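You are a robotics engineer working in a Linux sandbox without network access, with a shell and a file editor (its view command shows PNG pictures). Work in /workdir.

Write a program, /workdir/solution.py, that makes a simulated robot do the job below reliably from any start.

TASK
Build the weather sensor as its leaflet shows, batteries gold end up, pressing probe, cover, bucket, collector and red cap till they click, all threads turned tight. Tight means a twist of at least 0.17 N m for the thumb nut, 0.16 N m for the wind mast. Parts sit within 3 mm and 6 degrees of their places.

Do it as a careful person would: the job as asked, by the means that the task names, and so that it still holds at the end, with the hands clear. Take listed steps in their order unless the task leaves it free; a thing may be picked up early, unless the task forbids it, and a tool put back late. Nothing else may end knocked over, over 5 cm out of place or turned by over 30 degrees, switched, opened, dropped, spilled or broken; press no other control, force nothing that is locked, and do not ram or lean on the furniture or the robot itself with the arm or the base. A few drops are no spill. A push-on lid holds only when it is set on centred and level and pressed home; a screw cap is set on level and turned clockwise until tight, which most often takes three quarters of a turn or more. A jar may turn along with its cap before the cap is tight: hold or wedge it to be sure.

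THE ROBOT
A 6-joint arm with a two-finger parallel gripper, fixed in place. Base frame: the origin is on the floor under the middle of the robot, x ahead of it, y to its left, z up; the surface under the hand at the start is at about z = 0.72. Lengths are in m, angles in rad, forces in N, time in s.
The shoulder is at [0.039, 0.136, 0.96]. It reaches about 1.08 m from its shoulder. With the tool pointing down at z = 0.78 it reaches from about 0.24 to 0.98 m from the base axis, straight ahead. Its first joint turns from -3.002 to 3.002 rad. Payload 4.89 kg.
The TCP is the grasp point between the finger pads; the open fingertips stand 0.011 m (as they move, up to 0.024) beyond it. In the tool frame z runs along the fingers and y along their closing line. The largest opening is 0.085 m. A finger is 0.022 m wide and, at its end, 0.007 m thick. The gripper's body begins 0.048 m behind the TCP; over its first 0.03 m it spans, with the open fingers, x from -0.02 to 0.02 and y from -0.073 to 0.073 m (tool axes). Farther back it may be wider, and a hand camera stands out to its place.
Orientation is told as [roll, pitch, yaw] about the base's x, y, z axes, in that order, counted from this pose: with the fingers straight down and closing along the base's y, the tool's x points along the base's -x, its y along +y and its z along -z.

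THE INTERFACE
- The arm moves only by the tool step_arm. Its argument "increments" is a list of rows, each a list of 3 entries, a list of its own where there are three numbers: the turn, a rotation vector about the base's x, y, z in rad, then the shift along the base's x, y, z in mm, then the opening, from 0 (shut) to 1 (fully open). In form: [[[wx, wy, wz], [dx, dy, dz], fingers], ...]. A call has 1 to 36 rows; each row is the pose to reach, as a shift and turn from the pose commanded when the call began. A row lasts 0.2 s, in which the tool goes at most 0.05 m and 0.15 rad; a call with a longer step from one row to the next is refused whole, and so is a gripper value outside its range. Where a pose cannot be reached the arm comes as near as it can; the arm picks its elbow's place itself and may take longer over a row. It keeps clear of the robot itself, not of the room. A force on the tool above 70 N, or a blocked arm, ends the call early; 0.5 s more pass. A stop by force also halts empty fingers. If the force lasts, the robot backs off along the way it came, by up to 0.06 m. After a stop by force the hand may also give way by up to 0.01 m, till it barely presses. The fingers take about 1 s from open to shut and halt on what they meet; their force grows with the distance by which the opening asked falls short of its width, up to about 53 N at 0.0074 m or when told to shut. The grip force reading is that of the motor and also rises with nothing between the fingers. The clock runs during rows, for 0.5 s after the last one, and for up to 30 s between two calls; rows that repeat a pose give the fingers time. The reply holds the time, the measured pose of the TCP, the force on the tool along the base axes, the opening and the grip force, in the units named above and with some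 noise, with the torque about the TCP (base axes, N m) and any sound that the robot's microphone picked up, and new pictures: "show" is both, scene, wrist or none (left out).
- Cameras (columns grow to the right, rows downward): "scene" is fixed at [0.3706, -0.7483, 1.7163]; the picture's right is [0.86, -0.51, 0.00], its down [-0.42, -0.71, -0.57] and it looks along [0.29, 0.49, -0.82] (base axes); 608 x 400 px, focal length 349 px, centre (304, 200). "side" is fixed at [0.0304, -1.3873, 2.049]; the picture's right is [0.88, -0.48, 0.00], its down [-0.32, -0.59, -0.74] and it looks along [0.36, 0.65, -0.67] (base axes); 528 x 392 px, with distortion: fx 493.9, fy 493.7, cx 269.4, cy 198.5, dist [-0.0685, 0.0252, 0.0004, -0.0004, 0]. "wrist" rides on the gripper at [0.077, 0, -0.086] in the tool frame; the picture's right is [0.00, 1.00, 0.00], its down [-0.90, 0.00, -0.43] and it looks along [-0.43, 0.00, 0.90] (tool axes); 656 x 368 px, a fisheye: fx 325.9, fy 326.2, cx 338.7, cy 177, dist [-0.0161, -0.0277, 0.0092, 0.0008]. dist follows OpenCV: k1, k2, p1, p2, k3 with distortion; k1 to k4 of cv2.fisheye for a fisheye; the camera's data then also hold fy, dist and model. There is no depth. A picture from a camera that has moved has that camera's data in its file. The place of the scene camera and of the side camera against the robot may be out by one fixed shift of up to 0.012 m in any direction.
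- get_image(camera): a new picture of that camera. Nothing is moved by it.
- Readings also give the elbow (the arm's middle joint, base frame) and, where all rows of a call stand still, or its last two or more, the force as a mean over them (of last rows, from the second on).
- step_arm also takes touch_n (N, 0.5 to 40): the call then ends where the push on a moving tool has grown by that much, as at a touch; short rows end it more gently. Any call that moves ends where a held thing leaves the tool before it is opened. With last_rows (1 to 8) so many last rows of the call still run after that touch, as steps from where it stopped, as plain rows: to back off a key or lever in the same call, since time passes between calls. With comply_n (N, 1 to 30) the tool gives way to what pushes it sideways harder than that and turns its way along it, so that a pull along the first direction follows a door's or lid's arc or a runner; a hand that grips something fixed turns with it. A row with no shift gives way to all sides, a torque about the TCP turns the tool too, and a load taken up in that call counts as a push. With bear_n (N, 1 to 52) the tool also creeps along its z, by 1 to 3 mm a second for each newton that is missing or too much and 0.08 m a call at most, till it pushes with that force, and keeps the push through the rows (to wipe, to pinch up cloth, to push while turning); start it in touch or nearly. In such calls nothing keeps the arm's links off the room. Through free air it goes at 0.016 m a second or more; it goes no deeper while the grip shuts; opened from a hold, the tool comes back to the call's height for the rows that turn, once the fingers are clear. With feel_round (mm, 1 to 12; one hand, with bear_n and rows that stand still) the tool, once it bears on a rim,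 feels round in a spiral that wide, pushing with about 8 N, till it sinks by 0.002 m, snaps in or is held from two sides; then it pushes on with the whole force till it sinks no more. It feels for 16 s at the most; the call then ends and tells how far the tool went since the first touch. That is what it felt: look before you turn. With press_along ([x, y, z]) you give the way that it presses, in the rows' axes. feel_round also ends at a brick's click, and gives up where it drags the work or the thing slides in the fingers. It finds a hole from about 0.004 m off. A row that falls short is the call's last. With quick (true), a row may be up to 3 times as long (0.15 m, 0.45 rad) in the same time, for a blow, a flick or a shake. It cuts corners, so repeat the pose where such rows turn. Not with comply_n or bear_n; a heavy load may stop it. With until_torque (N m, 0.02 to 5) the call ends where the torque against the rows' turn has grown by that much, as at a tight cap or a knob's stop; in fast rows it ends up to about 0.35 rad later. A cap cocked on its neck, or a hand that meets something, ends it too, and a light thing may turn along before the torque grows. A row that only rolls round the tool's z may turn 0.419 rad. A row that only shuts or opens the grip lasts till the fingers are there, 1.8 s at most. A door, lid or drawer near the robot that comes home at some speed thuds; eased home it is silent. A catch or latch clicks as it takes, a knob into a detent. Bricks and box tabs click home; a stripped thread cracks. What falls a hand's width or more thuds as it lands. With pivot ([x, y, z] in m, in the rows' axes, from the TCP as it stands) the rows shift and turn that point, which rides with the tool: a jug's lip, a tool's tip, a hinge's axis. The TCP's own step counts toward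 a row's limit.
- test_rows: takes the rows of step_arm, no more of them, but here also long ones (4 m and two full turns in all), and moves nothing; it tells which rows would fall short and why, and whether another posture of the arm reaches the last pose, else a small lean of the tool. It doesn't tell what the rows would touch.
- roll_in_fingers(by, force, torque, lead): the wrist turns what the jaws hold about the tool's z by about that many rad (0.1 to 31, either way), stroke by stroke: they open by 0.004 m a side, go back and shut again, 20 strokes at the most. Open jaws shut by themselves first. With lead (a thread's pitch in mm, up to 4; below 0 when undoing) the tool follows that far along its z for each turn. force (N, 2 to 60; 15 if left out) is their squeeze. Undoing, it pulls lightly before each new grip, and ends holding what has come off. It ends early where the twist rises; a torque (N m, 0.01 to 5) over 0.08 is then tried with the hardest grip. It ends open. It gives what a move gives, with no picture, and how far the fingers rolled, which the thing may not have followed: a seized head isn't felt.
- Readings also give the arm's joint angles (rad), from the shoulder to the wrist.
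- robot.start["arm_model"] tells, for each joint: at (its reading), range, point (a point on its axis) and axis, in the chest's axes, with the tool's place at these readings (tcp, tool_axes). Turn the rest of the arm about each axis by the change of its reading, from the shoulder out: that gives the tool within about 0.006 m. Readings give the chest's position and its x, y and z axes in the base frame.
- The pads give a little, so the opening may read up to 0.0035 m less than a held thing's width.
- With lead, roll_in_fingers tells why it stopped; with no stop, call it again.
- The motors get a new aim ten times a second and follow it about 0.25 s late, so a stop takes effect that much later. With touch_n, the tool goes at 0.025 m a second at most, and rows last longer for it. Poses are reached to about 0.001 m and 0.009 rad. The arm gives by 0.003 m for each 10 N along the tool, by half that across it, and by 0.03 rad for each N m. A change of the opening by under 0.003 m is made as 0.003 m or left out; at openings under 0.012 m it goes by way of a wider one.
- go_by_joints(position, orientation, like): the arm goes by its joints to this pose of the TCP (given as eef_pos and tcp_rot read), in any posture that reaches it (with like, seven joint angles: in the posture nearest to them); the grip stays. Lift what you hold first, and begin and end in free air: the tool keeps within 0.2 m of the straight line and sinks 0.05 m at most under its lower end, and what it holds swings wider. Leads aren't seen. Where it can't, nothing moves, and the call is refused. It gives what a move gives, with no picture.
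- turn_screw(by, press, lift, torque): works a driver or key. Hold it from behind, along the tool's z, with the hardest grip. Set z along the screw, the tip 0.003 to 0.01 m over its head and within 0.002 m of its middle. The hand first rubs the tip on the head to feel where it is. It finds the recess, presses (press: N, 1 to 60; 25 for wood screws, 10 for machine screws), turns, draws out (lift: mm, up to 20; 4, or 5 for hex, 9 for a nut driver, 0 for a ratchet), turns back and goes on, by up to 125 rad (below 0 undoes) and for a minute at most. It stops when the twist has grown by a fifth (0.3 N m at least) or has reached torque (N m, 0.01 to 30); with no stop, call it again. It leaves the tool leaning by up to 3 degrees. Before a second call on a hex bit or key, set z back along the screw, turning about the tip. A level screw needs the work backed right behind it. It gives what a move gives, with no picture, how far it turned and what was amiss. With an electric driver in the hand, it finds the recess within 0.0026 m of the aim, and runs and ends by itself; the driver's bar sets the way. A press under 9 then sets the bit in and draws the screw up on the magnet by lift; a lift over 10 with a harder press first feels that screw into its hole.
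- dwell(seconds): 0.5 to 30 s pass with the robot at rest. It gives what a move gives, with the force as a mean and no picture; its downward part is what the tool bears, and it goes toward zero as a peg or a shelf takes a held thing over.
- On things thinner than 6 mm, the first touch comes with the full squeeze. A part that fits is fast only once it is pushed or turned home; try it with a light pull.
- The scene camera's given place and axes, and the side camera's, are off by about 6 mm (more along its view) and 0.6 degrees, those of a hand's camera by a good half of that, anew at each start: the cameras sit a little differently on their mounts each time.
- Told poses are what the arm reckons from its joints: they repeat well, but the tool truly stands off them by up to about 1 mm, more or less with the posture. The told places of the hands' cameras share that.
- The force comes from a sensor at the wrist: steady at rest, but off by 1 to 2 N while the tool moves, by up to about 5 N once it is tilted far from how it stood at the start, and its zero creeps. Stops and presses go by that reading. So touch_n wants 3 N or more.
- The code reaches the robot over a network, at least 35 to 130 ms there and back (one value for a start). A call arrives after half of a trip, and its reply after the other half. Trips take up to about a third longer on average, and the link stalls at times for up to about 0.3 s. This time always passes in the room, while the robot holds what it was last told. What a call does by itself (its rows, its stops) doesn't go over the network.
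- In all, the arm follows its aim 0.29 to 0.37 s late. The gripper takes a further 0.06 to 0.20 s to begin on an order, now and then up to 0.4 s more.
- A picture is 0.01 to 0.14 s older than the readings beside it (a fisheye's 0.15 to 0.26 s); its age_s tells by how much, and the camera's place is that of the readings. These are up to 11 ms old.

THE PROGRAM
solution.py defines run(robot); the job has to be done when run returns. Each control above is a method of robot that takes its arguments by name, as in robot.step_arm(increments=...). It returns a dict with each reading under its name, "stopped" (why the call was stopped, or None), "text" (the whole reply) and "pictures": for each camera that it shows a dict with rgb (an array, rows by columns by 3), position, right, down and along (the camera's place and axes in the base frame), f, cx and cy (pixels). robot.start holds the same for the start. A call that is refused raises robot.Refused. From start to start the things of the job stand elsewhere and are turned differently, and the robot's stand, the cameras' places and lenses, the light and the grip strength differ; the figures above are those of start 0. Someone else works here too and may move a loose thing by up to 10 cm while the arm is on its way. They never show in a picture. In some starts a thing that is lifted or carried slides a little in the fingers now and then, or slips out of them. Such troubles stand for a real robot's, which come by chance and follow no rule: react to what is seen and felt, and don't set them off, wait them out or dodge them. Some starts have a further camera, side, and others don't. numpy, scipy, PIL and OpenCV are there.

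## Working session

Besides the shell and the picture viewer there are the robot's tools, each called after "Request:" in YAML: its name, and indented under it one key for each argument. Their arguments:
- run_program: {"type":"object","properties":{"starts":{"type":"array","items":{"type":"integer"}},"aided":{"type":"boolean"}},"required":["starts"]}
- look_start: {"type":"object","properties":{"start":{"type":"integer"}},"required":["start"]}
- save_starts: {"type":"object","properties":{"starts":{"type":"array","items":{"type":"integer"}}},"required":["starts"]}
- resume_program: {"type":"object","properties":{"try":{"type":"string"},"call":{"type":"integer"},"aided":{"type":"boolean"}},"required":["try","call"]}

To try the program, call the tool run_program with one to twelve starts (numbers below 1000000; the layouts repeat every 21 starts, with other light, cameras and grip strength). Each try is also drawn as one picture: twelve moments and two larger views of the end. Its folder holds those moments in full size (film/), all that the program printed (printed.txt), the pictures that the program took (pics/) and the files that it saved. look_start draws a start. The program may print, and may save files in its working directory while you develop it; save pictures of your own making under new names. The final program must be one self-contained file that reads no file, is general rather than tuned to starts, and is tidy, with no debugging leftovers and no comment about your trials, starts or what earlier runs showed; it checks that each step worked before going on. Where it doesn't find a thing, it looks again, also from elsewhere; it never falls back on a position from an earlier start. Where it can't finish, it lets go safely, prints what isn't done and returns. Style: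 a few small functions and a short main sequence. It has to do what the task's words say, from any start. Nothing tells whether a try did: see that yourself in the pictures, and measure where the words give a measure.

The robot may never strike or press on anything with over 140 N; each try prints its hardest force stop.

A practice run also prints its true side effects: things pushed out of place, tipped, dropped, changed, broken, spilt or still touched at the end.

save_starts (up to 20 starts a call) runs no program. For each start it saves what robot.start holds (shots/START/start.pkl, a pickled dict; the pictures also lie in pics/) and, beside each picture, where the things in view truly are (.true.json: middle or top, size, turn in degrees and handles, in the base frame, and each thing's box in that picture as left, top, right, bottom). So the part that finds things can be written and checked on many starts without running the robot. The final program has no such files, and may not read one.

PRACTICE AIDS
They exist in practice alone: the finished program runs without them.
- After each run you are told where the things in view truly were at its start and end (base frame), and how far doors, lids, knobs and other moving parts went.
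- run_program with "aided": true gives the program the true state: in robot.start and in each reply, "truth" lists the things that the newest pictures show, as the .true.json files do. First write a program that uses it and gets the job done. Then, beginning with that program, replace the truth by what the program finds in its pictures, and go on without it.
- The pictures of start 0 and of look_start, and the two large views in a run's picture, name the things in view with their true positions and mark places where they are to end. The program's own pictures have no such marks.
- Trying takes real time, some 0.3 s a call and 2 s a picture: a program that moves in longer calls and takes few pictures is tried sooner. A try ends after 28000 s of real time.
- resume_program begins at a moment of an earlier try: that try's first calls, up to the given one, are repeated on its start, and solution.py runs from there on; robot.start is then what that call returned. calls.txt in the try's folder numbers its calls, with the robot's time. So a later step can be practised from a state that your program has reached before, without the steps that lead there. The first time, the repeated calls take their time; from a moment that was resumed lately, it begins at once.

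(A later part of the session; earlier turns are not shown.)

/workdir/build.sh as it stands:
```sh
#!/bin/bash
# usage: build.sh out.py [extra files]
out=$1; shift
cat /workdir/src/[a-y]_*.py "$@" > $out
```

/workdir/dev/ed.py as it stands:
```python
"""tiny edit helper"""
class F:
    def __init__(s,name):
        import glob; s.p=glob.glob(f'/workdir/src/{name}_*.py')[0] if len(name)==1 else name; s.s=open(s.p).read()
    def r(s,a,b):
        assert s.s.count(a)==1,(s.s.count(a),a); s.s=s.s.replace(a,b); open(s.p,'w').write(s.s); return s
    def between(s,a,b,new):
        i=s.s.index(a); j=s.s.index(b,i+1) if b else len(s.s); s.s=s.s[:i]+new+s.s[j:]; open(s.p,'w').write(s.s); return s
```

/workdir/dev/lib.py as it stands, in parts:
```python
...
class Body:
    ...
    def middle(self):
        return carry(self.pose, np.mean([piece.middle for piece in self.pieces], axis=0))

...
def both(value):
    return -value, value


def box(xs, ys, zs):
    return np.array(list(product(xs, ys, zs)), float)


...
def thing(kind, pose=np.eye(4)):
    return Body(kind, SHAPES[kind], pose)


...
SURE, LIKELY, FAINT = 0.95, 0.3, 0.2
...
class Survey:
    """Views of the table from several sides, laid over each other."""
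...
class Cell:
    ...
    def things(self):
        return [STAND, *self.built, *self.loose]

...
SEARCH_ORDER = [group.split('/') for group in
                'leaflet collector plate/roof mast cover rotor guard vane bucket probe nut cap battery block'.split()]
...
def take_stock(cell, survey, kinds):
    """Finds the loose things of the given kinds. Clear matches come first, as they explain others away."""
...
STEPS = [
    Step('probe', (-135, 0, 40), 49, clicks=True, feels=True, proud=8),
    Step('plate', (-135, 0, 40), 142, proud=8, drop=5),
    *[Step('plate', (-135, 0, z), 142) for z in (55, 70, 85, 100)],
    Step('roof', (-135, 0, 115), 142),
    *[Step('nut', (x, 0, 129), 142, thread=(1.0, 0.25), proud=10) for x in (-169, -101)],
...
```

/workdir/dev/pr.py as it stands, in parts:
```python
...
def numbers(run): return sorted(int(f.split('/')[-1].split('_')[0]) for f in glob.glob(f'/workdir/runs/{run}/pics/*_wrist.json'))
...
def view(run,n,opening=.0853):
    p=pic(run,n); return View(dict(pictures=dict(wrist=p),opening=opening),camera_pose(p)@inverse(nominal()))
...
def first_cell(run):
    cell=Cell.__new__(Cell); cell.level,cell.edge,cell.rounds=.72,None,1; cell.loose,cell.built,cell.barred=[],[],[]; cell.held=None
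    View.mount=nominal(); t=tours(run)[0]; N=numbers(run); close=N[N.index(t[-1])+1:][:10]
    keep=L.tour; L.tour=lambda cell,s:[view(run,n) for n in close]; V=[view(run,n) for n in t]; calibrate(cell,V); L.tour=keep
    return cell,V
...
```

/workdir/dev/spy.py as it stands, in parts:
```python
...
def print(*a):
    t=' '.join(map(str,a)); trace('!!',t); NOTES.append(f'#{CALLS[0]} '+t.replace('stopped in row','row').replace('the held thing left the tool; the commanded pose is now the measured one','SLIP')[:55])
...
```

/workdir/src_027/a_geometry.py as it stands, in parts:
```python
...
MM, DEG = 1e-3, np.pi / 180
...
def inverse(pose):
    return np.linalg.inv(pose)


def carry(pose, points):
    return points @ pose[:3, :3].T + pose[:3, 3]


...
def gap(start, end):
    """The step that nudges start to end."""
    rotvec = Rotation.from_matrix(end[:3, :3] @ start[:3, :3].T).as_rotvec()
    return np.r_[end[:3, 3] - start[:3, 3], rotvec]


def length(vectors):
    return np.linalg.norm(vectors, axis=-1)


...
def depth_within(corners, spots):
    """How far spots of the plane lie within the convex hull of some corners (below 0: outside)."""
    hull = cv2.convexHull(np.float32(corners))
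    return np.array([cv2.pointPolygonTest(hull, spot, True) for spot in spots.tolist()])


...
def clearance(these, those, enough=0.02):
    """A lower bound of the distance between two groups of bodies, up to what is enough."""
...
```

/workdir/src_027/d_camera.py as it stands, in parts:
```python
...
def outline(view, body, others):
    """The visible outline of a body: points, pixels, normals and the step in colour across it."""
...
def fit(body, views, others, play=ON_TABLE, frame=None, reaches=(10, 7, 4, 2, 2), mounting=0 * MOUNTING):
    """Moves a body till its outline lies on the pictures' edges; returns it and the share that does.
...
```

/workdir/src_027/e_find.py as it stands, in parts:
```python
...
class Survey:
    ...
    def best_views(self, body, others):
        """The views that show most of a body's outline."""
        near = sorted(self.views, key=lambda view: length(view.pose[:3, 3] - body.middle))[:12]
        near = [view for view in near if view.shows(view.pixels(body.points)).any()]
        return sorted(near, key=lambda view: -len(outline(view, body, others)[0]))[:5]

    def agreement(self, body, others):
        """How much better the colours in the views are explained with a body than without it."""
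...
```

View /workdir/v/a.png

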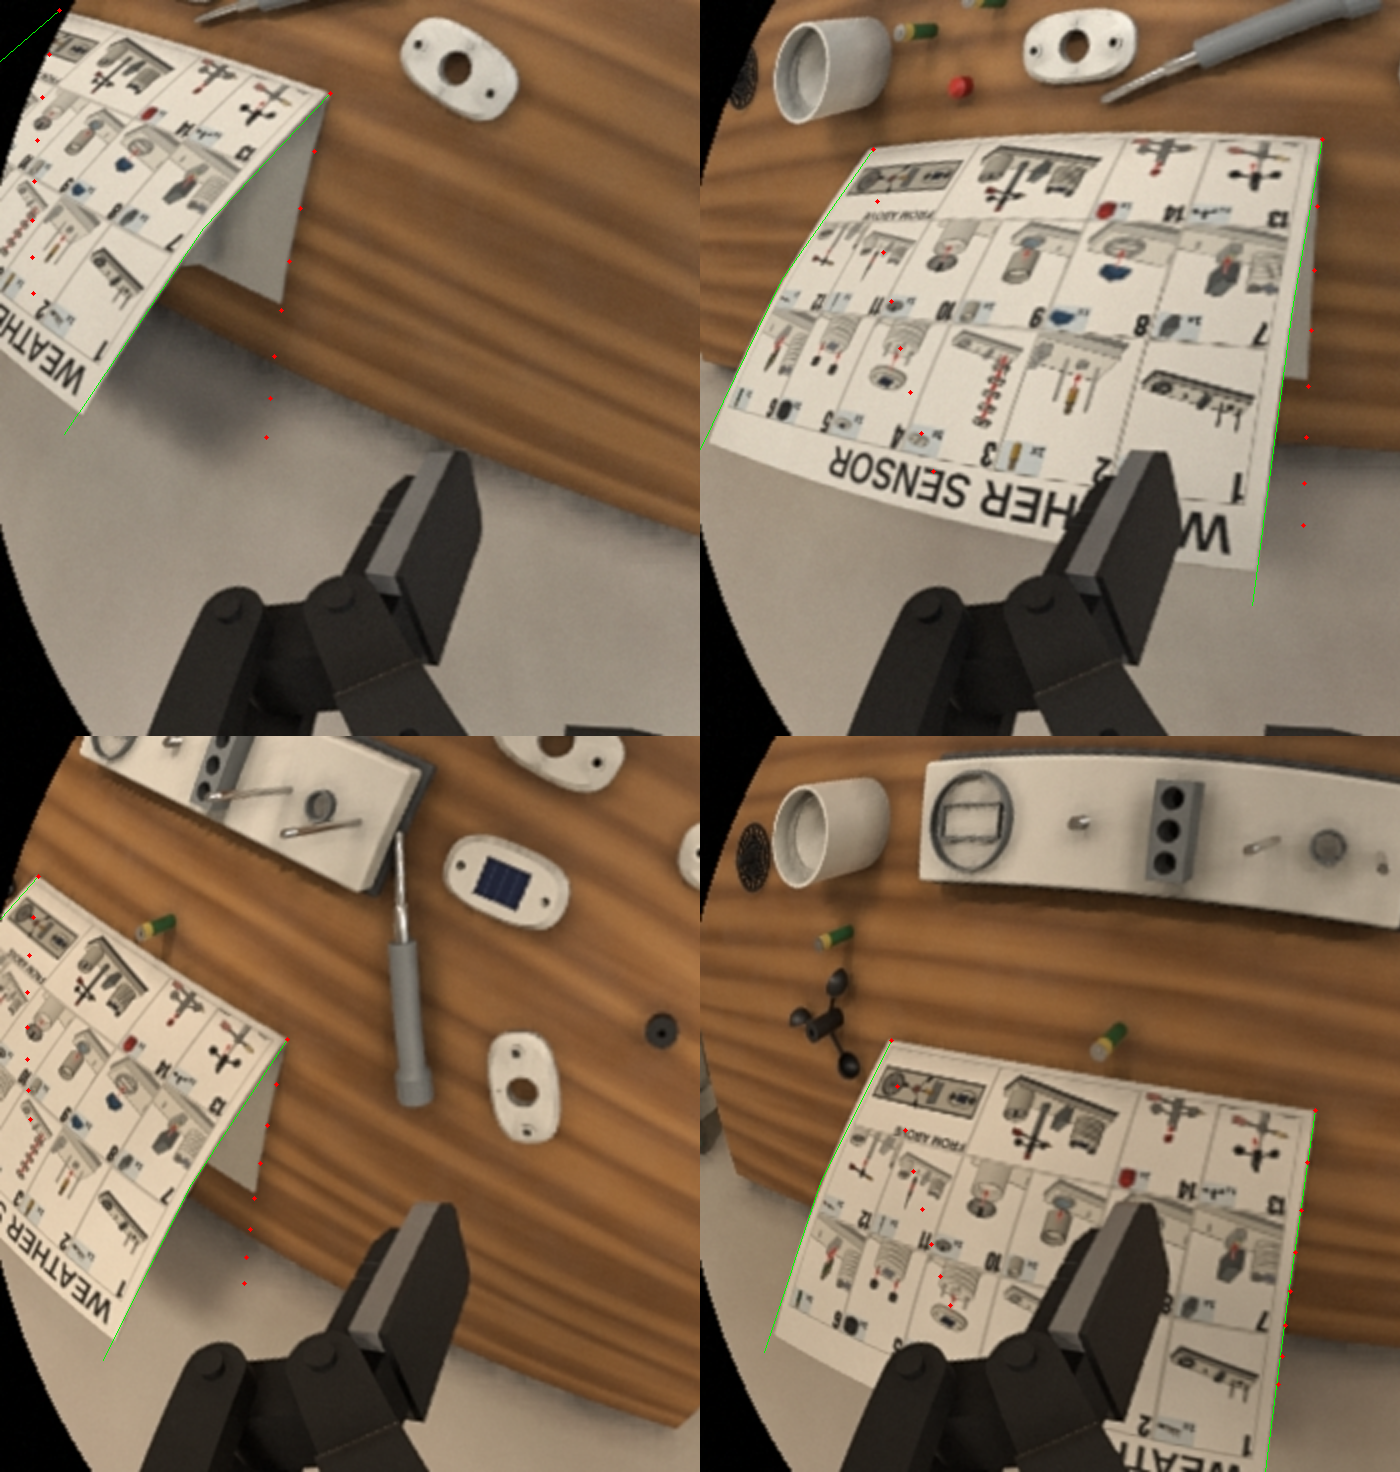

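```bash
cd /workdir && PYTHONPATH=dev python - <<'E'
from ed import F
F('b').r("box(both(210), (3, 150), (0, 5))","box(both(210), (3, 193), (0, 5))")
F('e').r("SURE, LIKELY, FAINT = 0.95, 0.3, 0.2","SURE, CLEAR, LIKELY, FAINT = 0.95, 0.72, 0.3, 0.2")
F('g').r("product((SURE, LIKELY), SEARCH_ORDER)","product((CLEAR, LIKELY), SEARCH_ORDER)").r("if merit < 0.7 or clearance","if merit < CLEAR or clearance")
E
./build.sh dev/lib.py; cd dev; cat > fs.py <<'E'
"""first surveys from the pics folders: what is missing, and the lowest merits"""
from pr import *
from collections import Counter
for run in sys.argv[1:]:
    cell,V=first_cell(run); S=Survey(V,cell.level,cell.edge); kinds=['leaflet','block',*[s.kind for s in STEPS]]; Q={}; m=S.matches
    def matches(*a):
        r=m(*a); Q.update({id(b):(q,b) for q,b in r}); return r
    S.matches=matches; take_stock(cell,S,kinds)
    fp=m([thing('collector')],1,cell.things[1:])
    print(run,'missing',dict(Counter(kinds)-Counter(b.kind for b in cell.loose)),[(b.kind,round(float(Q[id(b)][0]),2),*(b.middle[:2]*1e3).round().astype(int).tolist()) for b in cell.loose if b.kind in('leaflet','vane','nut')],'lowest',min((round(float(Q[id(b)][0]),2),b.kind) for b in cell.loose),'false collector',[round(float(q),2) for q,_ in fp[:1]],flush=True)
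E
(timeout 570 python fs.py 027_start{144,138,140,133,135} &  timeout 570 python fs.py 027_start{139,127,136,137,142}; wait)
```

```text
027_start139 missing {} [('leaflet', 1.6, 1002, -108), ('vane', 1.18, 487, -404), ('nut', 1.44, 610, 33), ('nut', 1.37, 748, 386)] lowest (0.84, 'block') false collector [0.9]
027_start144 missing {} [('leaflet', 1.58, 1007, 248), ('vane', 0.9, 505, -249), ('nut', 1.2, 837, 95), ('nut', 1.12, 781, 394)] lowest (0.62, 'battery') false collector [0.2]
027_start127 missing {} [('leaflet', 1.48, 907, -576), ('vane', 1.13, 272, -654), ('nut', 1.31, 670, -524), ('nut', 1.28, 944, -315)] lowest (0.71, 'battery') false collector [0.43]
027_start138 missing {} [('leaflet', 1.57, 993, -507), ('vane', 1.25, 495, -393), ('nut', 1.28, 803, -410), ('nut', 1.27, 1063, -153)] lowest (0.82, 'block') false collector [0.36]
027_start136 missing {} [('leaflet', 1.57, 966, 260), ('vane', 1.1, 502, -46), ('nut', 1.26, 812, 285), ('nut', 1.15, 775, 522)] lowest (0.75, 'battery') false collector [0.33]
027_start140 missing {} [('leaflet', 1.42, 736, 402), ('vane', 1.07, 701, -268), ('nut', 1.36, 457, 137), ('nut', 1.25, 438, 49)] lowest (0.82, 'battery') false collector [1.33]
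027_start137 missing {} [('leaflet', 1.57, 950, -481), ('vane', 1.27, 297, -395), ('nut', 1.43, 747, -431), ('nut', 1.38, 943, -259)] lowest (0.84, 'block') false collector [0.38]
027_start133 missing {} [('leaflet', 1.52, 923, -554), ('vane', 1.1, 384, -413), ('nut', 1.4, 691, -179), ('nut', 1.37, 1020, -11)] lowest (0.83, 'block') false collector [0.49]
027_start142 missing {} [('leaflet', 1.59, 959, -505), ('vane', 1.17, 225, -633), ('nut', 1.38, 524, -291), ('nut', 1.34, 1043, -142)] lowest (0.87, 'block') false collector [0.09]
027_start135 missing {} [('leaflet', 1.57, 1016, -108), ('vane', 1.03, 503, -265), ('nut', 1.17, 591, -5), ('nut', 1.12, 818, -141)] lowest (0.56, 'block') false collector [0.27]
```

```bash
cd /workdir/dev && cat > fc.py <<'E'
from pr import *
for run in sys.argv[1:]:
    cell,V=first_cell(run); S=Survey(V,cell.level,cell.edge); lf=cell.loose[0]
    true=S.matches([thing('collector')],1,cell.built+cell.loose); print(run,'first',[round(float(q),2) for q,_ in true])
    for q,b in S.matches([thing('collector')],1,cell.built+cell.loose+[true[0][1]])[:3]:
        O=[lf]; V5=S.best_views(b,O)
        print('  ',round(float(q),2),'in leaflet frame',(carry(inverse(lf.pose),b.middle)*1e3).round(),'agreement',round(float(S.agreement(b,O)),2),'outline pts',[len(outline(v,b,O)[0]) for v in V5],'edge depth',(depth_within(cell.edge,b.middle[None,:2])*1e3).round(),'clear',round(clearance([b],O)*1e3,1))
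E
python fc.py 027_start140 & python fc.py 027_start139 027_start133; wait
```

```text
027_start140 first [1.59]
   1.03 in leaflet frame [126. 237.  44.] agreement 0.51 outline pts [3, 0, 0, 0, 0] edge depth [15.] clear -3.2
   0.08 in leaflet frame [ 188. -388.   44.] agreement -0.06 outline pts [101, 96, 93, 84, 84] edge depth [70.] clear 20.0
   0.03 in leaflet frame [-428. -350.   45.] agreement -0.04 outline pts [89, 88, 82, 22] edge depth [110.] clear 20.0
027_start139 first [1.64]
   0.54 in leaflet frame [-83. 244.  43.] agreement 0.16 outline pts [2, 0, 0, 0, 0] edge depth [16.] clear -1.2
   0.23 in leaflet frame [-162.  247.   43.] agreement 0.23 outline pts [41, 0, 0, 0, 0] edge depth [14.] clear 20.0
   0.15 in leaflet frame [ 126. -429.   43.] agreement 0.06 outline pts [101, 99, 97, 89, 85] edge depth [25.] clear 20.0
027_start133 first [1.7]
   0.74 in leaflet frame [ 18. 240.  43.] agreement 0.45 outline pts [5, 0, 0, 0] edge depth [21.] clear -1.2
   0.07 in leaflet frame [-418. -483.   43.] agreement -0.04 outline pts [92, 83, 81, 33, 28] edge depth [42.] clear 20.0
   0.03 in leaflet frame [-222. -405.   43.] agreement -0.04 outline pts [99, 97, 82, 65, 51] edge depth [89.] clear 20.0
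```

```bash
cd /workdir && cp solution.py dev/final_027.py && ./build.sh solution.py dev/spy.py && python -B -c "import solution"
```

```text
(no output)
```

Request:
run_program:
  starts: [138,139,144,146,159,165,147,149,150,162]
  aided: false

```text
start 138: the program ran to its end; ended at 1827 s after 682 calls; force stops 0; side effects: none; picture: runs/028_start138/film.png
truly, at the start (base frame, m): sensor bracket middle [0.746, -0.322, 0.791], turned -135.0 degrees; shield plate middle [0.698, -0.183, 0.728], turned -177.0 degrees; shield plate middle [0.813, 0.017, 0.728], turned 174.0 degrees; shield plate middle [0.956, 0.127, 0.728], turned -107.0 degrees; shield plate middle [0.883, -0.085, 0.728], turned -136.0 degrees; shield plate middle [1.117, -0.051, 0.728], turned 94.0 degrees; solar roof middle [0.972, -0.25, 0.727], turned 40.0 degrees; green battery middle [0.913, -0.353, 0.745], turned -91.0 degrees; green battery middle [0.603, -0.214, 0.745], turned 176.0 degrees; green battery middle [0.904, -0.306, 0.745], turned 164.0 degrees; wind vane middle [0.493, -0.389, 0.733], turned 136.0 degrees; cup rotor middle [0.435, -0.469, 0.742], turned -144.0 degrees; leaf guard middle [0.447, -0.674, 0.733], turned 5.0 degrees; temperature probe middle [0.978, -0.044, 0.728], turned -156.0 degrees; thumb nut middle [1.064, -0.153, 0.728], turned -90.0 degrees; thumb nut middle [0.804, -0.41, 0.728], turned -22.0 degrees
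truly, at the end (base frame, m): sensor bracket middle [0.746, -0.322, 0.791], turned -135.0 degrees; shield plate middle [0.841, -0.227, 0.782], turned -135.0 degrees; shield plate middle [0.841, -0.226, 0.797], turned -135.0 degrees; shield plate middle [0.842, -0.226, 0.812], turned -135.0 degrees; shield plate middle [0.841, -0.227, 0.767], turned -135.0 degrees; shield plate middle [0.842, -0.226, 0.827], turned 45.0 degrees; solar roof middle [0.841, -0.226, 0.842], turned 45.0 degrees; green battery middle [0.785, -0.311, 0.785], turned 59.0 degrees; green battery middle [0.756, -0.282, 0.785], turned 176.0 degrees; green battery middle [0.771, -0.297, 0.785], turned 180.0 degrees; wind vane middle [0.715, -0.353, 0.903], turned -135.0 degrees; cup rotor middle [0.712, -0.358, 0.939], turned -131.0 degrees; leaf guard middle [0.649, -0.417, 0.84], turned 35.0 degrees; temperature probe middle [0.841, -0.226, 0.787], turned 141.0 degrees; thumb nut middle [0.817, -0.25, 0.857], turned -97.0 degrees; thumb nut middle [0.865, -0.202, 0.857], turned -45.0 degrees
built 20/20

start 139: the program ran to its end; ended at 1880 s after 679 calls; force stops 0; side effects: none; picture: runs/028_start139/film.png
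truly, at the start (base frame, m): sensor bracket middle [0.705, -0.05, 0.791], turned -90.0 degrees; shield plate middle [0.51, 0.108, 0.728], turned -95.0 degrees; shield plate middle [0.488, 0.284, 0.728], turned 126.0 degrees; shield plate middle [0.597, 0.216, 0.728], turned -93.0 degrees; shield plate middle [0.846, 0.315, 0.728], turned -148.0 degrees; shield plate middle [0.612, 0.377, 0.728], turned -77.0 degrees; solar roof middle [0.705, 0.232, 0.727], turned -87.0 degrees; green battery middle [0.871, -0.063, 0.745], turned 22.0 degrees; green battery middle [0.809, -0.368, 0.745], turned -8.0 degrees; green battery middle [0.566, 0.009, 0.745], turned 94.0 degrees; wind vane middle [0.488, -0.408, 0.733], turned -77.0 degrees; cup rotor middle [0.901, -0.413, 0.742], turned -86.0 degrees; leaf guard middle [0.731, -0.552, 0.733], turned -115.0 degrees; temperature probe middle [0.566, -0.368, 0.728], turned 45.0 degrees; thumb nut middle [0.748, 0.386, 0.728], turned 164.0 degrees; thumb nut middle [0.61, 0.033, 0.728], turned -152.0 degrees
truly, at the end (base frame, m): sensor bracket middle [0.705, -0.05, 0.791], turned -90.0 degrees; shield plate middle [0.705, 0.085, 0.767], turned 90.0 degrees; shield plate middle [0.704, 0.085, 0.797], turned 90.0 degrees; shield plate middle [0.705, 0.084, 0.812], turned 90.0 degrees; shield plate middle [0.705, 0.084, 0.782], turned 90.0 degrees; shield plate middle [0.704, 0.085, 0.827], turned 90.0 degrees; solar roof middle [0.704, 0.084, 0.842], turned -90.0 degrees; green battery middle [0.684, -0.015, 0.785], turned 52.0 degrees; green battery middle [0.725, -0.015, 0.785], turned -143.0 degrees; green battery middle [0.706, -0.016, 0.785], turned 49.0 degrees; wind vane middle [0.704, -0.094, 0.903], turned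 -90.0 degrees; cup rotor middle [0.706, -0.099, 0.939], turned -87.0 degrees; leaf guard middle [0.705, -0.185, 0.84], turned -100.0 degrees; temperature probe middle [0.705, 0.085, 0.787], turned -178.0 degrees; thumb nut middle [0.705, 0.051, 0.857], turned -169.0 degrees; thumb nut middle [0.705, 0.119, 0.857], turned -179.0 degrees
built 20/20; #130 plate: the plate is not where it was; #304 nut: row 5: SLIP

start 144: the program ran to its end; ended at 1836 s after 670 calls; force stops 0; side effects: none; picture: runs/028_start144/film.png
truly, at the start (base frame, m): sensor bracket middle [0.707, 0.135, 0.791], turned -91.0 degrees; shield plate middle [0.532, 0.283, 0.728], turned -78.0 degrees; shield plate middle [0.536, 0.404, 0.728], turned -96.0 degrees; shield plate middle [0.533, 0.627, 0.728], turned 96.0 degrees; shield plate middle [0.634, 0.449, 0.728], turned 62.0 degrees; shield plate middle [0.768, 0.657, 0.728], turned 4.0 degrees; solar roof middle [0.823, 0.249, 0.727], turned 86.0 degrees; green battery middle [0.62, 0.179, 0.745], turned -84.0 degrees; green battery middle [0.795, 0.115, 0.745], turned -159.0 degrees; green battery middle [0.834, 0.023, 0.745], turned -1.0 degrees; wind vane middle [0.506, -0.252, 0.733], turned -77.0 degrees; cup rotor middle [0.614, -0.2, 0.742], turned -98.0 degrees; leaf guard middle [0.823, -0.279, 0.733], turned 156.0 degrees; temperature probe middle [0.515, 0.496, 0.728], turned -22.0 degrees; thumb nut middle [0.837, 0.095, 0.728], turned -174.0 degrees; thumb nut middle [0.78, 0.395, 0.728], turned -27.0 degrees
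truly, at the end (base frame, m): sensor bracket middle [0.706, 0.135, 0.791], turned -91.0 degrees; shield plate middle [0.709, 0.27, 0.767], turned -90.0 degrees; shield plate middle [0.708, 0.27, 0.797], turned -90.0 degrees; shield plate middle [0.708, 0.27, 0.812], turned 89.0 degrees; shield plate middle [0.709, 0.27, 0.782], turned 89.0 degrees; shield plate middle [0.709, 0.271, 0.827], turned 89.0 degrees; solar roof middle [0.708, 0.271, 0.842], turned 89.0 degrees; green battery middle [0.707, 0.171, 0.785], turned -25.0 degrees; green battery middle [0.686, 0.171, 0.785], turned -145.0 degrees; green battery middle [0.727, 0.17, 0.785], turned 178.0 degrees; wind vane middle [0.705, 0.091, 0.903], turned -91.0 degrees; cup rotor middle [0.707, 0.086, 0.939], turned -88.0 degrees; leaf guard middle [0.703, 0.0, 0.84], turned 170.0 degrees; temperature probe middle [0.708, 0.27, 0.787], turned 7.0 degrees; thumb nut middle [0.708, 0.236, 0.857], turned 165.0 degrees; thumb nut middle [0.709, 0.304, 0.857], turned -59.0 degrees
built 20/20; #67 probe: the probe is not where it was

start 146: the program ran to its end; ended at 1666 s after 580 calls; force stops 0; side effects: none; picture: runs/028_start146/film.png
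truly, at the start (base frame, m): sensor bracket middle [0.655, 0.2, 0.791], turned -90.0 degrees; shield plate middle [0.516, 0.34, 0.728], turned -1.0 degrees; shield plate middle [0.8, 0.578, 0.728], turned 117.0 degrees; shield plate middle [0.474, 0.665, 0.728], turned 106.0 degrees; shield plate middle [0.77, 0.466, 0.728], turned 169.0 degrees; shield plate middle [0.597, 0.626, 0.728], turned -82.0 degrees; solar roof middle [0.658, 0.475, 0.727], turned -90.0 degrees; green battery middle [0.774, 0.34, 0.745], turned -133.0 degrees; green battery middle [0.481, 0.462, 0.745], turned 144.0 degrees; green battery middle [0.778, 0.116, 0.745], turned -171.0 degrees; wind vane middle [0.462, -0.175, 0.733], turned -91.0 degrees; cup rotor middle [0.561, -0.098, 0.742], turned 179.0 degrees; leaf guard middle [0.835, -0.226, 0.733], turned 53.0 degrees; temperature probe middle [0.553, 0.444, 0.728], turned -115.0 degrees; thumb nut middle [0.697, 0.712, 0.728], turned 98.0 degrees; thumb nut middle [0.801, 0.272, 0.728], turned -78.0 degrees
truly, at the end (base frame, m): sensor bracket middle [0.655, 0.2, 0.791], turned -90.0 degrees; shield plate middle [0.655, 0.335, 0.767], turned 90.0 degrees; shield plate middle [0.655, 0.335, 0.827], turned -90.0 degrees; shield plate middle [0.655, 0.335, 0.812], turned 90.0 degrees; shield plate middle [0.655, 0.335, 0.782], turned -90.0 degrees; shield plate middle [0.655, 0.335, 0.797], turned -90.0 degrees; solar roof middle [0.655, 0.334, 0.842], turned 90.0 degrees; green battery middle [0.655, 0.235, 0.785], turned -87.0 degrees; green battery middle [0.675, 0.234, 0.785], turned -81.0 degrees; green battery middle [0.634, 0.235, 0.785], turned -156.0 degrees; wind vane middle [0.655, 0.155, 0.903], turned -90.0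 degrees; cup rotor middle [0.643, 0.167, 0.939], turned 153.0 degrees; leaf guard middle [0.655, 0.064, 0.84], turned 83.0 degrees; temperature probe middle [0.655, 0.334, 0.787], turned -150.0 degrees; thumb nut middle [0.655, 0.301, 0.857], turned 41.0 degrees; thumb nut middle [0.655, 0.369, 0.857], turned -124.0 degrees
built 20/20

start 159: the program ran to its end; ended at 1763 s after 647 calls; force stops 0; side effects: none; picture: runs/028_start159/film.png
truly, at the start (base frame, m): sensor bracket middle [0.746, -0.322, 0.791], turned -135.0 degrees; shield plate middle [0.698, -0.183, 0.728], turned -177.0 degrees; shield plate middle [0.813, 0.017, 0.728], turned 174.0 degrees; shield plate middle [0.956, 0.127, 0.728], turned -107.0 degrees; shield plate middle [0.883, -0.085, 0.728], turned -136.0 degrees; shield plate middle [1.117, -0.051, 0.728], turned 94.0 degrees; solar roof middle [0.972, -0.25, 0.727], turned 40.0 degrees; green battery middle [0.913, -0.353, 0.745], turned -91.0 degrees; green battery middle [0.603, -0.214, 0.745], turned 176.0 degrees; green battery middle [0.904, -0.306, 0.745], turned 164.0 degrees; wind vane middle [0.493, -0.389, 0.733], turned 136.0 degrees; cup rotor middle [0.435, -0.469, 0.742], turned -144.0 degrees; leaf guard middle [0.447, -0.674, 0.733], turned 5.0 degrees; temperature probe middle [0.978, -0.044, 0.728], turned -156.0 degrees; thumb nut middle [1.064, -0.153, 0.728], turned -90.0 degrees; thumb nut middle [0.804, -0.41, 0.728], turned -22.0 degrees
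truly, at the end (base frame, m): sensor bracket middle [0.746, -0.322, 0.791], turned -135.0 degrees; shield plate middle [0.842, -0.226, 0.782], turned -134.0 degrees; shield plate middle [0.841, -0.226, 0.797], turned -135.0 degrees; shield plate middle [0.842, -0.226, 0.812], turned -135.0 degrees; shield plate middle [0.841, -0.227, 0.767], turned -135.0 degrees; shield plate middle [0.842, -0.226, 0.827], turned 45.0 degrees; solar roof middle [0.841, -0.226, 0.842], turned 45.0 degrees; green battery middle [0.786, -0.311, 0.785], turned 59.0 degrees; green battery middle [0.757, -0.282, 0.785], turned 176.0 degrees; green battery middle [0.771, -0.297, 0.785], turned 179.0 degrees; wind vane middle [0.715, -0.353, 0.903], turned -135.0 degrees; cup rotor middle [0.712, -0.358, 0.939], turned -131.0 degrees; leaf guard middle [0.651, -0.417, 0.84], turned 35.0 degrees; temperature probe middle [0.841, -0.226, 0.787], turned 173.0 degrees; thumb nut middle [0.817, -0.25, 0.857], turned -93.0 degrees; thumb nut middle [0.865, -0.202, 0.857], turned -39.0 degrees
built 20/20

start 165: the program ran to its end; ended at 1771 s after 650 calls; force stops 0; side effects: none; picture: runs/028_start165/film.png
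truly, at the start (base frame, m): sensor bracket middle [0.707, 0.135, 0.791], turned -91.0 degrees; shield plate middle [0.532, 0.283, 0.728], turned -78.0 degrees; shield plate middle [0.536, 0.404, 0.728], turned -96.0 degrees; shield plate middle [0.533, 0.627, 0.728], turned 96.0 degrees; shield plate middle [0.634, 0.449, 0.728], turned 62.0 degrees; shield plate middle [0.768, 0.657, 0.728], turned 4.0 degrees; solar roof middle [0.823, 0.249, 0.727], turned 86.0 degrees; green battery middle [0.62, 0.179, 0.745], turned -84.0 degrees; green battery middle [0.795, 0.115, 0.745], turned -159.0 degrees; green battery middle [0.834, 0.023, 0.745], turned -1.0 degrees; wind vane middle [0.506, -0.252, 0.733], turned -77.0 degrees; cup rotor middle [0.614, -0.2, 0.742], turned -98.0 degrees; leaf guard middle [0.823, -0.279, 0.733], turned 156.0 degrees; temperature probe middle [0.515, 0.496, 0.728], turned -22.0 degrees; thumb nut middle [0.837, 0.095, 0.728], turned -174.0 degrees; thumb nut middle [0.78, 0.395, 0.728], turned -27.0 degrees
truly, at the end (base frame, m): sensor bracket middle [0.706, 0.135, 0.791], turned -91.0 degrees; shield plate middle [0.709, 0.27, 0.767], turned -91.0 degrees; shield plate middle [0.708, 0.271, 0.797], turned -92.0 degrees; shield plate middle [0.708, 0.27, 0.812], turned 89.0 degrees; shield plate middle [0.709, 0.27, 0.782], turned 88.0 degrees; shield plate middle [0.709, 0.27, 0.827], turned 89.0 degrees; solar roof middle [0.708, 0.27, 0.842], turned 89.0 degrees; green battery middle [0.706, 0.171, 0.785], turned -25.0 degrees; green battery middle [0.686, 0.171, 0.785], turned -157.0 degrees; green battery middle [0.727, 0.17, 0.785], turned 178.0 degrees; wind vane middle [0.705, 0.091, 0.903], turned -91.0 degrees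; cup rotor middle [0.707, 0.086, 0.939], turned -88.0 degrees; leaf guard middle [0.704, -0.001, 0.84], turned 170.0 degrees; temperature probe middle [0.708, 0.27, 0.787], turned -158.0 degrees; thumb nut middle [0.708, 0.236, 0.857], turned 164.0 degrees; thumb nut middle [0.709, 0.304, 0.857], turned -56.0 degrees
built 20/20; #127 plate: the plate is not where it was

start 147: the program ran to its end; ended at 1740 s after 639 calls; force stops 0; side effects: none; picture: runs/028_start147/film.png
truly, at the start (base frame, m): sensor bracket middle [0.755, -0.2, 0.791], turned -90.0 degrees; shield plate middle [0.583, -0.095, 0.728], turned -7.0 degrees; shield plate middle [0.598, 0.089, 0.728], turned -80.0 degrees; shield plate middle [0.531, 0.234, 0.728], turned -78.0 degrees; shield plate middle [0.905, 0.294, 0.728], turned -33.0 degrees; shield plate middle [0.691, 0.215, 0.728], turned -57.0 degrees; solar roof middle [0.779, 0.064, 0.727], turned -154.0 degrees; green battery middle [0.585, -0.008, 0.745], turned 168.0 degrees; green battery middle [0.576, -0.188, 0.745], turned 149.0 degrees; green battery middle [0.624, -0.525, 0.745], turned 175.0 degrees; wind vane middle [0.557, -0.579, 0.733], turned -87.0 degrees; cup rotor middle [0.779, -0.62, 0.742], turned 1.0 degrees; leaf guard middle [0.654, -0.627, 0.733], turned 81.0 degrees; temperature probe middle [0.669, -0.055, 0.728], turned -97.0 degrees; thumb nut middle [0.801, 0.222, 0.728], turned 90.0 degrees; thumb nut middle [0.619, -0.17, 0.728], turned -131.0 degrees
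truly, at the end (base frame, m): sensor bracket middle [0.754, -0.2, 0.791], turned -90.0 degrees; shield plate middle [0.754, -0.066, 0.767], turned -90.0 degrees; shield plate middle [0.754, -0.065, 0.782], turned -90.0 degrees; shield plate middle [0.755, -0.065, 0.812], turned -90.0 degrees; shield plate middle [0.754, -0.065, 0.827], turned -89.0 degrees; shield plate middle [0.755, -0.065, 0.797], turned -90.0 degrees; solar roof middle [0.754, -0.066, 0.842], turned 90.0 degrees; green battery middle [0.734, -0.165, 0.785], turned -162.0 degrees; green battery middle [0.755, -0.165, 0.785], turned 119.0 degrees; green battery middle [0.775, -0.165, 0.785], turned 71.0 degrees; wind vane middle [0.754, -0.244, 0.903], turned -90.0 degrees; cup rotor middle [0.765, -0.229, 0.939], turned 33.0 degrees; leaf guard middle [0.755, -0.336, 0.84], turned 111.0 degrees; temperature probe middle [0.754, -0.065, 0.787], turned 8.0 degrees; thumb nut middle [0.754, -0.099, 0.857], turned 46.0 degrees; thumb nut middle [0.754, -0.031, 0.857], turned -161.0 degrees
built 20/20; #179 plate: the plate is not properly in the fingers

start 149: the program ran to its end; ended at 1610 s after 577 calls; force stops 0; side effects: none; picture: runs/028_start149/film.png
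truly, at the start (base frame, m): sensor bracket middle [0.655, -0.2, 0.791], turned -90.0 degrees; shield plate middle [0.533, -0.062, 0.728], turned -84.0 degrees; shield plate middle [0.487, 0.062, 0.728], turned 78.0 degrees; shield plate middle [0.486, 0.173, 0.728], turned -175.0 degrees; shield plate middle [0.732, 0.23, 0.728], turned 171.0 degrees; shield plate middle [0.62, 0.224, 0.728], turned 89.0 degrees; solar roof middle [0.675, 0.051, 0.727], turned 1.0 degrees; green battery middle [0.448, -0.319, 0.745], turned -44.0 degrees; green battery middle [0.477, -0.441, 0.745], turned -16.0 degrees; green battery middle [0.45, -0.205, 0.745], turned 179.0 degrees; wind vane middle [0.465, -0.629, 0.733], turned -96.0 degrees; cup rotor middle [0.574, -0.499, 0.742], turned -81.0 degrees; leaf guard middle [0.604, -0.652, 0.733], turned -135.0 degrees; temperature probe middle [0.575, 0.043, 0.728], turned 125.0 degrees; thumb nut middle [0.488, -0.221, 0.728], turned -92.0 degrees; thumb nut middle [0.785, -0.107, 0.728], turned 21.0 degrees
truly, at the end (base frame, m): sensor bracket middle [0.655, -0.2, 0.791], turned -90.0 degrees; shield plate middle [0.654, -0.065, 0.767], turned -90.0 degrees; shield plate middle [0.654, -0.065, 0.782], turned -90.0 degrees; shield plate middle [0.655, -0.065, 0.812], turned 90.0 degrees; shield plate middle [0.655, -0.064, 0.827], turned 90.0 degrees; shield plate middle [0.655, -0.065, 0.797], turned -90.0 degrees; solar roof middle [0.654, -0.066, 0.842], turned -90.0 degrees; green battery middle [0.634, -0.164, 0.785], turned 31.0 degrees; green battery middle [0.675, -0.164, 0.785], turned -150.0 degrees; green battery middle [0.655, -0.165, 0.785], turned 152.0 degrees; wind vane middle [0.655, -0.244, 0.903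], turned -90.0 degrees; cup rotor middle [0.656, -0.249, 0.939], turned -87.0 degrees; leaf guard middle [0.655, -0.335, 0.84], turned -120.0 degrees; temperature probe middle [0.654, -0.065, 0.787], turned 136.0 degrees; thumb nut middle [0.654, -0.099, 0.857], turned -107.0 degrees; thumb nut middle [0.654, -0.031, 0.857], turned -19.0 degrees
built 20/20

start 150: the program ran to its end; ended at 1852 s after 700 calls; force stops 0; side effects: none; picture: runs/028_start150/film.png
truly, at the start (base frame, m): sensor bracket middle [0.706, 0.292, 0.791], turned -89.0 degrees; shield plate middle [0.463, 0.401, 0.728], turned 104.0 degrees; shield plate middle [0.759, 0.769, 0.728], turned -172.0 degrees; shield plate middle [0.572, 0.533, 0.728], turned 52.0 degrees; shield plate middle [0.837, 0.395, 0.728], turned -119.0 degrees; shield plate middle [0.626, 0.789, 0.728], turned -16.0 degrees; solar roof middle [0.723, 0.62, 0.727], turned 2.0 degrees; green battery middle [0.544, 0.217, 0.745], turned 177.0 degrees; green battery middle [0.842, 0.174, 0.745], turned 113.0 degrees; green battery middle [0.597, 0.049, 0.745], turned -107.0 degrees; wind vane middle [0.529, -0.047, 0.733], turned -86.0 degrees; cup rotor middle [0.697, -0.016, 0.742], turned -92.0 degrees; leaf guard middle [0.625, -0.176, 0.733], turned 21.0 degrees; temperature probe middle [0.508, 0.154, 0.728], turned 63.0 degrees; thumb nut middle [0.798, 0.213, 0.728], turned -15.0 degrees; thumb nut middle [0.798, 0.556, 0.728], turned 92.0 degrees
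truly, at the end (base frame, m): sensor bracket middle [0.706, 0.292, 0.791], turned -89.0 degrees; shield plate middle [0.704, 0.428, 0.797], turned 91.0 degrees; shield plate middle [0.704, 0.428, 0.812], turned -89.0 degrees; shield plate middle [0.703, 0.428, 0.782], turned 91.0 degrees; shield plate middle [0.704, 0.428, 0.767], turned -89.0 degrees; shield plate middle [0.704, 0.428, 0.827], turned 91.0 degrees; solar roof middle [0.704, 0.428, 0.842], turned 91.0 degrees; green battery middle [0.706, 0.328, 0.785], turned -137.0 degrees; green battery middle [0.685, 0.328, 0.785], turned 129.0 degrees; green battery middle [0.726, 0.328, 0.785], turned 74.0 degrees; wind vane middle [0.707, 0.248, 0.903], turned -89.0 degrees; cup rotor middle [0.708, 0.243, 0.939], turned -88.0 degrees; leaf guard middle [0.708, 0.157, 0.84], turned 51.0 degrees; temperature probe middle [0.704, 0.428, 0.787], turned 71.0 degrees; thumb nut middle [0.704, 0.461, 0.857], turned -19.0 degrees; thumb nut middle [0.705, 0.393, 0.857], turned 44.0 degrees
built 20/20

start 162: the program ran to its end; ended at 1811 s after 687 calls; force stops 0; side effects: none; picture: runs/028_start162/film.png
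truly, at the start (base frame, m): sensor bracket middle [0.68, -0.473, 0.791], turned -139.0 degrees; shield plate middle [0.681, -0.267, 0.728], turned 135.0 degrees; shield plate middle [0.716, -0.164, 0.728], turned -127.0 degrees; shield plate middle [0.891, -0.002, 0.728], turned 56.0 degrees; shield plate middle [0.815, -0.23, 0.728], turned -149.0 degrees; shield plate middle [0.997, -0.151, 0.728], turned -111.0 degrees; solar roof middle [0.916, -0.308, 0.727], turned 59.0 degrees; green battery middle [0.833, -0.471, 0.745], turned -27.0 degrees; green battery middle [0.742, -0.59, 0.745], turned 80.0 degrees; green battery middle [0.467, -0.48, 0.745], turned -114.0 degrees; wind vane middle [0.244, -0.652, 0.733], turned 160.0 degrees; cup rotor middle [0.41, -0.636, 0.742], turned -155.0 degrees; leaf guard middle [0.465, -0.863, 0.733], turned 72.0 degrees; temperature probe middle [0.791, -0.067, 0.728], turned 11.0 degrees; thumb nut middle [0.928, -0.47, 0.728], turned 47.0 degrees; thumb nut middle [0.644, -0.344, 0.728], turned 71.0 degrees
truly, at the end (base frame, m): sensor bracket middle [0.68, -0.473, 0.791], turned -139.0 degrees; shield plate middle [0.782, -0.385, 0.767], turned -139.0 degrees; shield plate middle [0.783, -0.385, 0.797], turned -139.0 degrees; shield plate middle [0.782, -0.385, 0.812], turned 41.0 degrees; shield plate middle [0.783, -0.385, 0.782], turned -139.0 degrees; shield plate middle [0.783, -0.385, 0.827], turned -139.0 degrees; solar roof middle [0.782, -0.385, 0.842], turned 41.0 degrees; green battery middle [0.707, -0.45, 0.785], turned 44.0 degrees; green battery middle [0.694, -0.434, 0.785], turned 91.0 degrees; green battery middle [0.72, -0.466, 0.785], turned 62.0 degrees; wind vane middle [0.647, -0.502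, 0.903], turned -139.0 degrees; cup rotor middle [0.644, -0.507, 0.939], turned -136.0 degrees; leaf guard middle [0.578, -0.561, 0.84], turned 73.0 degrees; temperature probe middle [0.782, -0.385, 0.787], turned -62.0 degrees; thumb nut middle [0.757, -0.407, 0.857], turned 6.0 degrees; thumb nut middle [0.808, -0.363, 0.857], turned 44.0 degrees
built 20/20
```

```bash
cd /workdir/dev && cat > bt.py <<'E'
from pr import *
run=sys.argv[1]; cell,V=first_cell(run); b0=b=cell.bracket; last=np.zeros(6)
for n in numbers(run)[28:]:
    v=view(run,n,.03)
    if length((v.tool[:3,3]-b.middle)[:2])>.25: continue
    s,q=fit(b,[v],cell.loose[:1],reaches=(10,7,4,2,2))
    if q>.35:
        g=gap(b0.pose,s.pose); b=s
        print(n,f'{q:.2f}',(g[[0,1]]*1e3).round(1).tolist(),round(g[5]/DEG,1),'tool',(carry(inverse(b0.pose),v.tool[:3,3])*1e3).round().astype(int).tolist()) if abs(g-last)[:2].max()>.0015 or abs(g-last)[5]>.6*DEG else print(n,end=' ')
        last=g
E
python bt.py 027_start138; cd ..; echo; for s in 147 139 165 144; do echo "--- $s"; grep -B9 -A1 '^!!' runs/028_start$s/trace.txt | cut -c1-190; grep -E -A45 '^!!' runs/028_start$s/trace.txt | grep -E 'inspected|on_seat|resume' | head -4; done
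```

```text
100 129 145 159 169 179 181 189 194 204 209 219 231 233 238 283 289 298 305 307 310 312 314 319 322 333 335 340 343 354 377 0.74 [-4.9, 3.1] 1.9 tool [-138, -150, 46]
384 386 389 391 393 397 400 413 415 419 422 428 430 434 437 448 450 454 457 464 466 469 471 473 477 480 491 535 549 563 571 573 575 581 0.43 [-23.0, 2.4] 2.3 tool [-61, -168, 24]
741 0.81 [-13.8, -6.3] 1.8 tool [89, -171, 77]
748 760 0.38 [-15.2, -8.4] 1.7 tool [39, -4, 308]

--- 147
  #172 release<fasten  t=376 (754.7,-64.9,141.8) F=[0.0, -0.2, 0.2] Tz=-0.01 w=64.5 g=0
  fit confirm plate q=0.81 moved [0.6, 0.4, 1.0, -0.1, 0.2, -0.2] pic 60
== 4 plate at call 173 real 651s cpu 80s rss 271
 pick plate r=0.526 up=1 lean=0 open=76 hold=56.2
  fit approach plate q=0.92 moved [0.7, 0.2, 0.0, 0.0, 0.0, -0.5] pic 61
  #176 seize<pick  t=383 (530.8,234.9,45.7) F=[0.1, -0.1, 0.4] Tz=0.0 w=76.4 g=0
  #177 seize<pick {'touch_n': 5} t=385 (531.1,234.8,21.2) F=[0.3, 0.0, 0.8] Tz=0.02 w=76.4 g=0
  #178 seize<pick  t=388 (531.6,234.9,23.7) F=[-0.2, -0.3, 7.7] Tz=0.0 w=0.0 g=36
  fit seize plate q=0.01 moved [0.9, -0.2, -0.0, 0.0, 0.0, -0.1] pic 62
!! plate: the plate is not properly in the fingers
  #180 let_go<complete  t=391 (531.6,234.9,23.7) F=[0.2, -0.4, 0.0] Tz=0.02 w=64.5 g=0
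  inspected plate [602.0, 178.0, 728.0] [0.0, 0.0, 1.0] pic 84 []
--- 139
   foot True [-0.3, 0.8, 6.3, 0.7, -1.2, -0.1]
  #124 press<fasten {'bear_n': 25} t=300 (704.0,84.6,86.6) F=[-6.2, 0.5, 24.4] Tz=0.01 w=15.9 g=51
  #125 press<fasten {'bear_n': 40} t=302 (704.4,84.7,80.6) F=[-10.4, 1.3, 38.1] Tz=-0.02 w=15.9 g=51 heard: snap
  #126 release<fasten  t=305 (704.5,84.8,80.7) F=[-1.0, 0.3, 0.2] Tz=0.01 w=24.3 g=0
  #127 release<fasten  t=306 (703.7,84.4,116.9) F=[0.0, 0.3, -0.5] Tz=-0.01 w=24.3 g=0
  fit confirm probe q=0.55 moved [0.1, -0.3, -1.4, 0.1, -0.2, -0.0] pic 48
== 1 plate at call 128 real 534s cpu 76s rss 272
 pick plate r=0.579 up=1 lean=0 open=76 hold=56.2
  fit approach plate q=0.03 moved [-3.8, 6.1, 0.0, 0.0, 0.0, -3.7] pic 49
!! plate: the plate is not where it was
  #131 let_go<complete  t=316 (596.6,216.0,121.3) F=[-0.4, 0.1, -0.1] Tz=0.0 w=75.9 g=0
--
 pick nut r=0.789 up=1 lean=0 open=45 hold=25
  fit approach nut q=0.77 moved [-0.0, 0.2, 0.0, 0.0, 0.0, 0.0] pic 100
  #299 seize<pick  t=832 (747.3,385.6,51.9) F=[0.5, 0.0, -0.7] Tz=0.03 w=45.3 g=0
  #300 seize<pick {'touch_n': 5} t=834 (747.5,385.5,27.4) F=[0.0, -0.5, -0.2] Tz=0.01 w=45.3 g=0
  #301 seize<pick  t=835 (747.5,385.5,27.4) F=[0.2, -0.5, -0.3] Tz=0.02 w=24.0 g=51
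  fit seize nut q=0.67 moved [0.1, -0.4, 0.0, 0.0, 0.0, 0.0] pic 101
  #303 pick<fetch  t=838 (747.4,385.6,49.1) F=[0.0, 0.2, -0.6] Tz=0.01 w=24.0 g=51
  low_route (22, [44, 43, 43, 43, 43, 43, 54, 71, 113, 160, 187])
  #304 travel<insert  t=840 (686.8,283.5,43.6) F=[0.2, -0.1, -0.5] Tz=0.02 w=0.0 g=41 stopped in row 5: the held thing left the tool
!! nut: stopped in row 5: the held thing left the tool; the commanded pose is now the measured one
  #305 let_go<complete  t=841 (686.6,283.5,43.6) F=[0.3, 0.4, -0.6] Tz=0.01 w=32.7 g=0
  inspected plate [566.0, 276.0, 728.0] [0.0, 0.0, 1.0] pic 71 []
  inspected nut [745.0, 353.0, 728.0] [0.0, 0.0, 1.0] pic 121 []
--- 165
  #121 line_up<insert  t=270 (709.4,269.8,166.7) F=[0.4, -0.9, -1.0] Tz=0.01 w=56.0 g=48
  #122 slide_home<insert {'touch_n': 5} t=275 (709.9,270.0,66.3) F=[0.2, -1.0, 0.6] Tz=0.03 w=56.0 g=48
   foot True [0.3, 0.3, 4.6, 0.1, 0.1, -0.3]
  #123 release<fasten  t=277 (709.8,270.1,66.4) F=[0.3, -1.4, 0.9] Tz=0.04 w=64.4 g=0
  #124 release<fasten  t=278 (709.5,270.0,116.9) F=[-0.2, -0.1, -0.7] Tz=0.01 w=64.4 g=0
  fit confirm plate q=0.79 moved [0.3, 0.2, 0.3, 0.6, -0.1, 0.6] pic 45
== 2 plate at call 125 real 558s cpu 85s rss 293
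 pick plate r=0.728 up=1 lean=0 open=76 hold=56.2
  fit approach plate q=0.00 moved [0.4, -0.3, 0.0, 0.0, 0.0, -0.0] pic 46
!! plate: the plate is not where it was
  #128 let_go<complete  t=285 (632.7,448.1,121.4) F=[0.3, -1.0, -0.6] Tz=-0.01 w=76.4 g=0
  inspected plate [700.0, 425.0, 729.0] [0.0, 0.0, 1.0] pic 68 []
--- 144
  matches battery [('', 0.69, 620, 179, 1), ('', 0.69, 795, 115, 1), ('', 0.61, 833, 23, 1), ('', -0.1, 855, 0, 0), ('', -0.17, 811, 115, 0), ('', -0.19, 637, 176, 0), ('', -0.2, 643, 157, 0
  matches block [('', 0.63, 595, 75, 1), ('', -0.13, 614, 158, 1), ('', -0.26, 853, -539, 1), ('', -0.47, 589, 7, 1), ('', -1.22, 645, 57, 1)]
  matches battery [('', 0.69, 620, 179, 1), ('', 0.69, 795, 115, 1), ('', 0.61, 833, 23, 1), ('', -0.1, 855, 0, 0), ('', -0.17, 811, 115, 0), ('', -0.19, 637, 176, 0), ('', -0.2, 643, 157, 0
  matches block [('', 0.63, 595, 75, 1), ('', -0.26, 853, -539, 1), ('', -0.47, 589, 7, 1), ('', -1.2, 610, 160, 1), ('', -1.22, 645, 57, 1)]
== 0 probe at call 56 real 384s cpu 75s rss 273
  matches probe [('', 0.86, 518, 495, 0), ('', -0.06, 472, 497, 0), ('', -0.1, 511, 475, 0), ('', -0.12, 517, 520, 0), ('', -0.31, 539, 511, 0), ('', -0.34, 491, 532, 0)]
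  inspected probe [518.0, 495.0, 728.0] [0.92, -0.39, 0.0] pic 30 []
 pick probe r=0.674 up=0 lean=40 open=36 hold=15.9
  fit approach probe q=0.00 moved [0.0, 0.0, 0.0, 0.0, 0.0, 0.0] pic 31
!! probe: the probe is not where it was
  #68 let_go<complete  t=165 (583.0,467.2,103.4) F=[-0.2, -0.9, 0.9] Tz=-0.06 w=36.5 g=0
  inspected probe [609.0, 521.0, 728.0] [0.81, 0.59, 0.0] pic 53 []
  inspected probe [609.0, 521.0, 728.0] [0.81, 0.59, 0.0] pic 57 []
  inspected probe [640.0, 581.0, 728.0] [-0.44, 0.9, 0.0] pic 64 []
```

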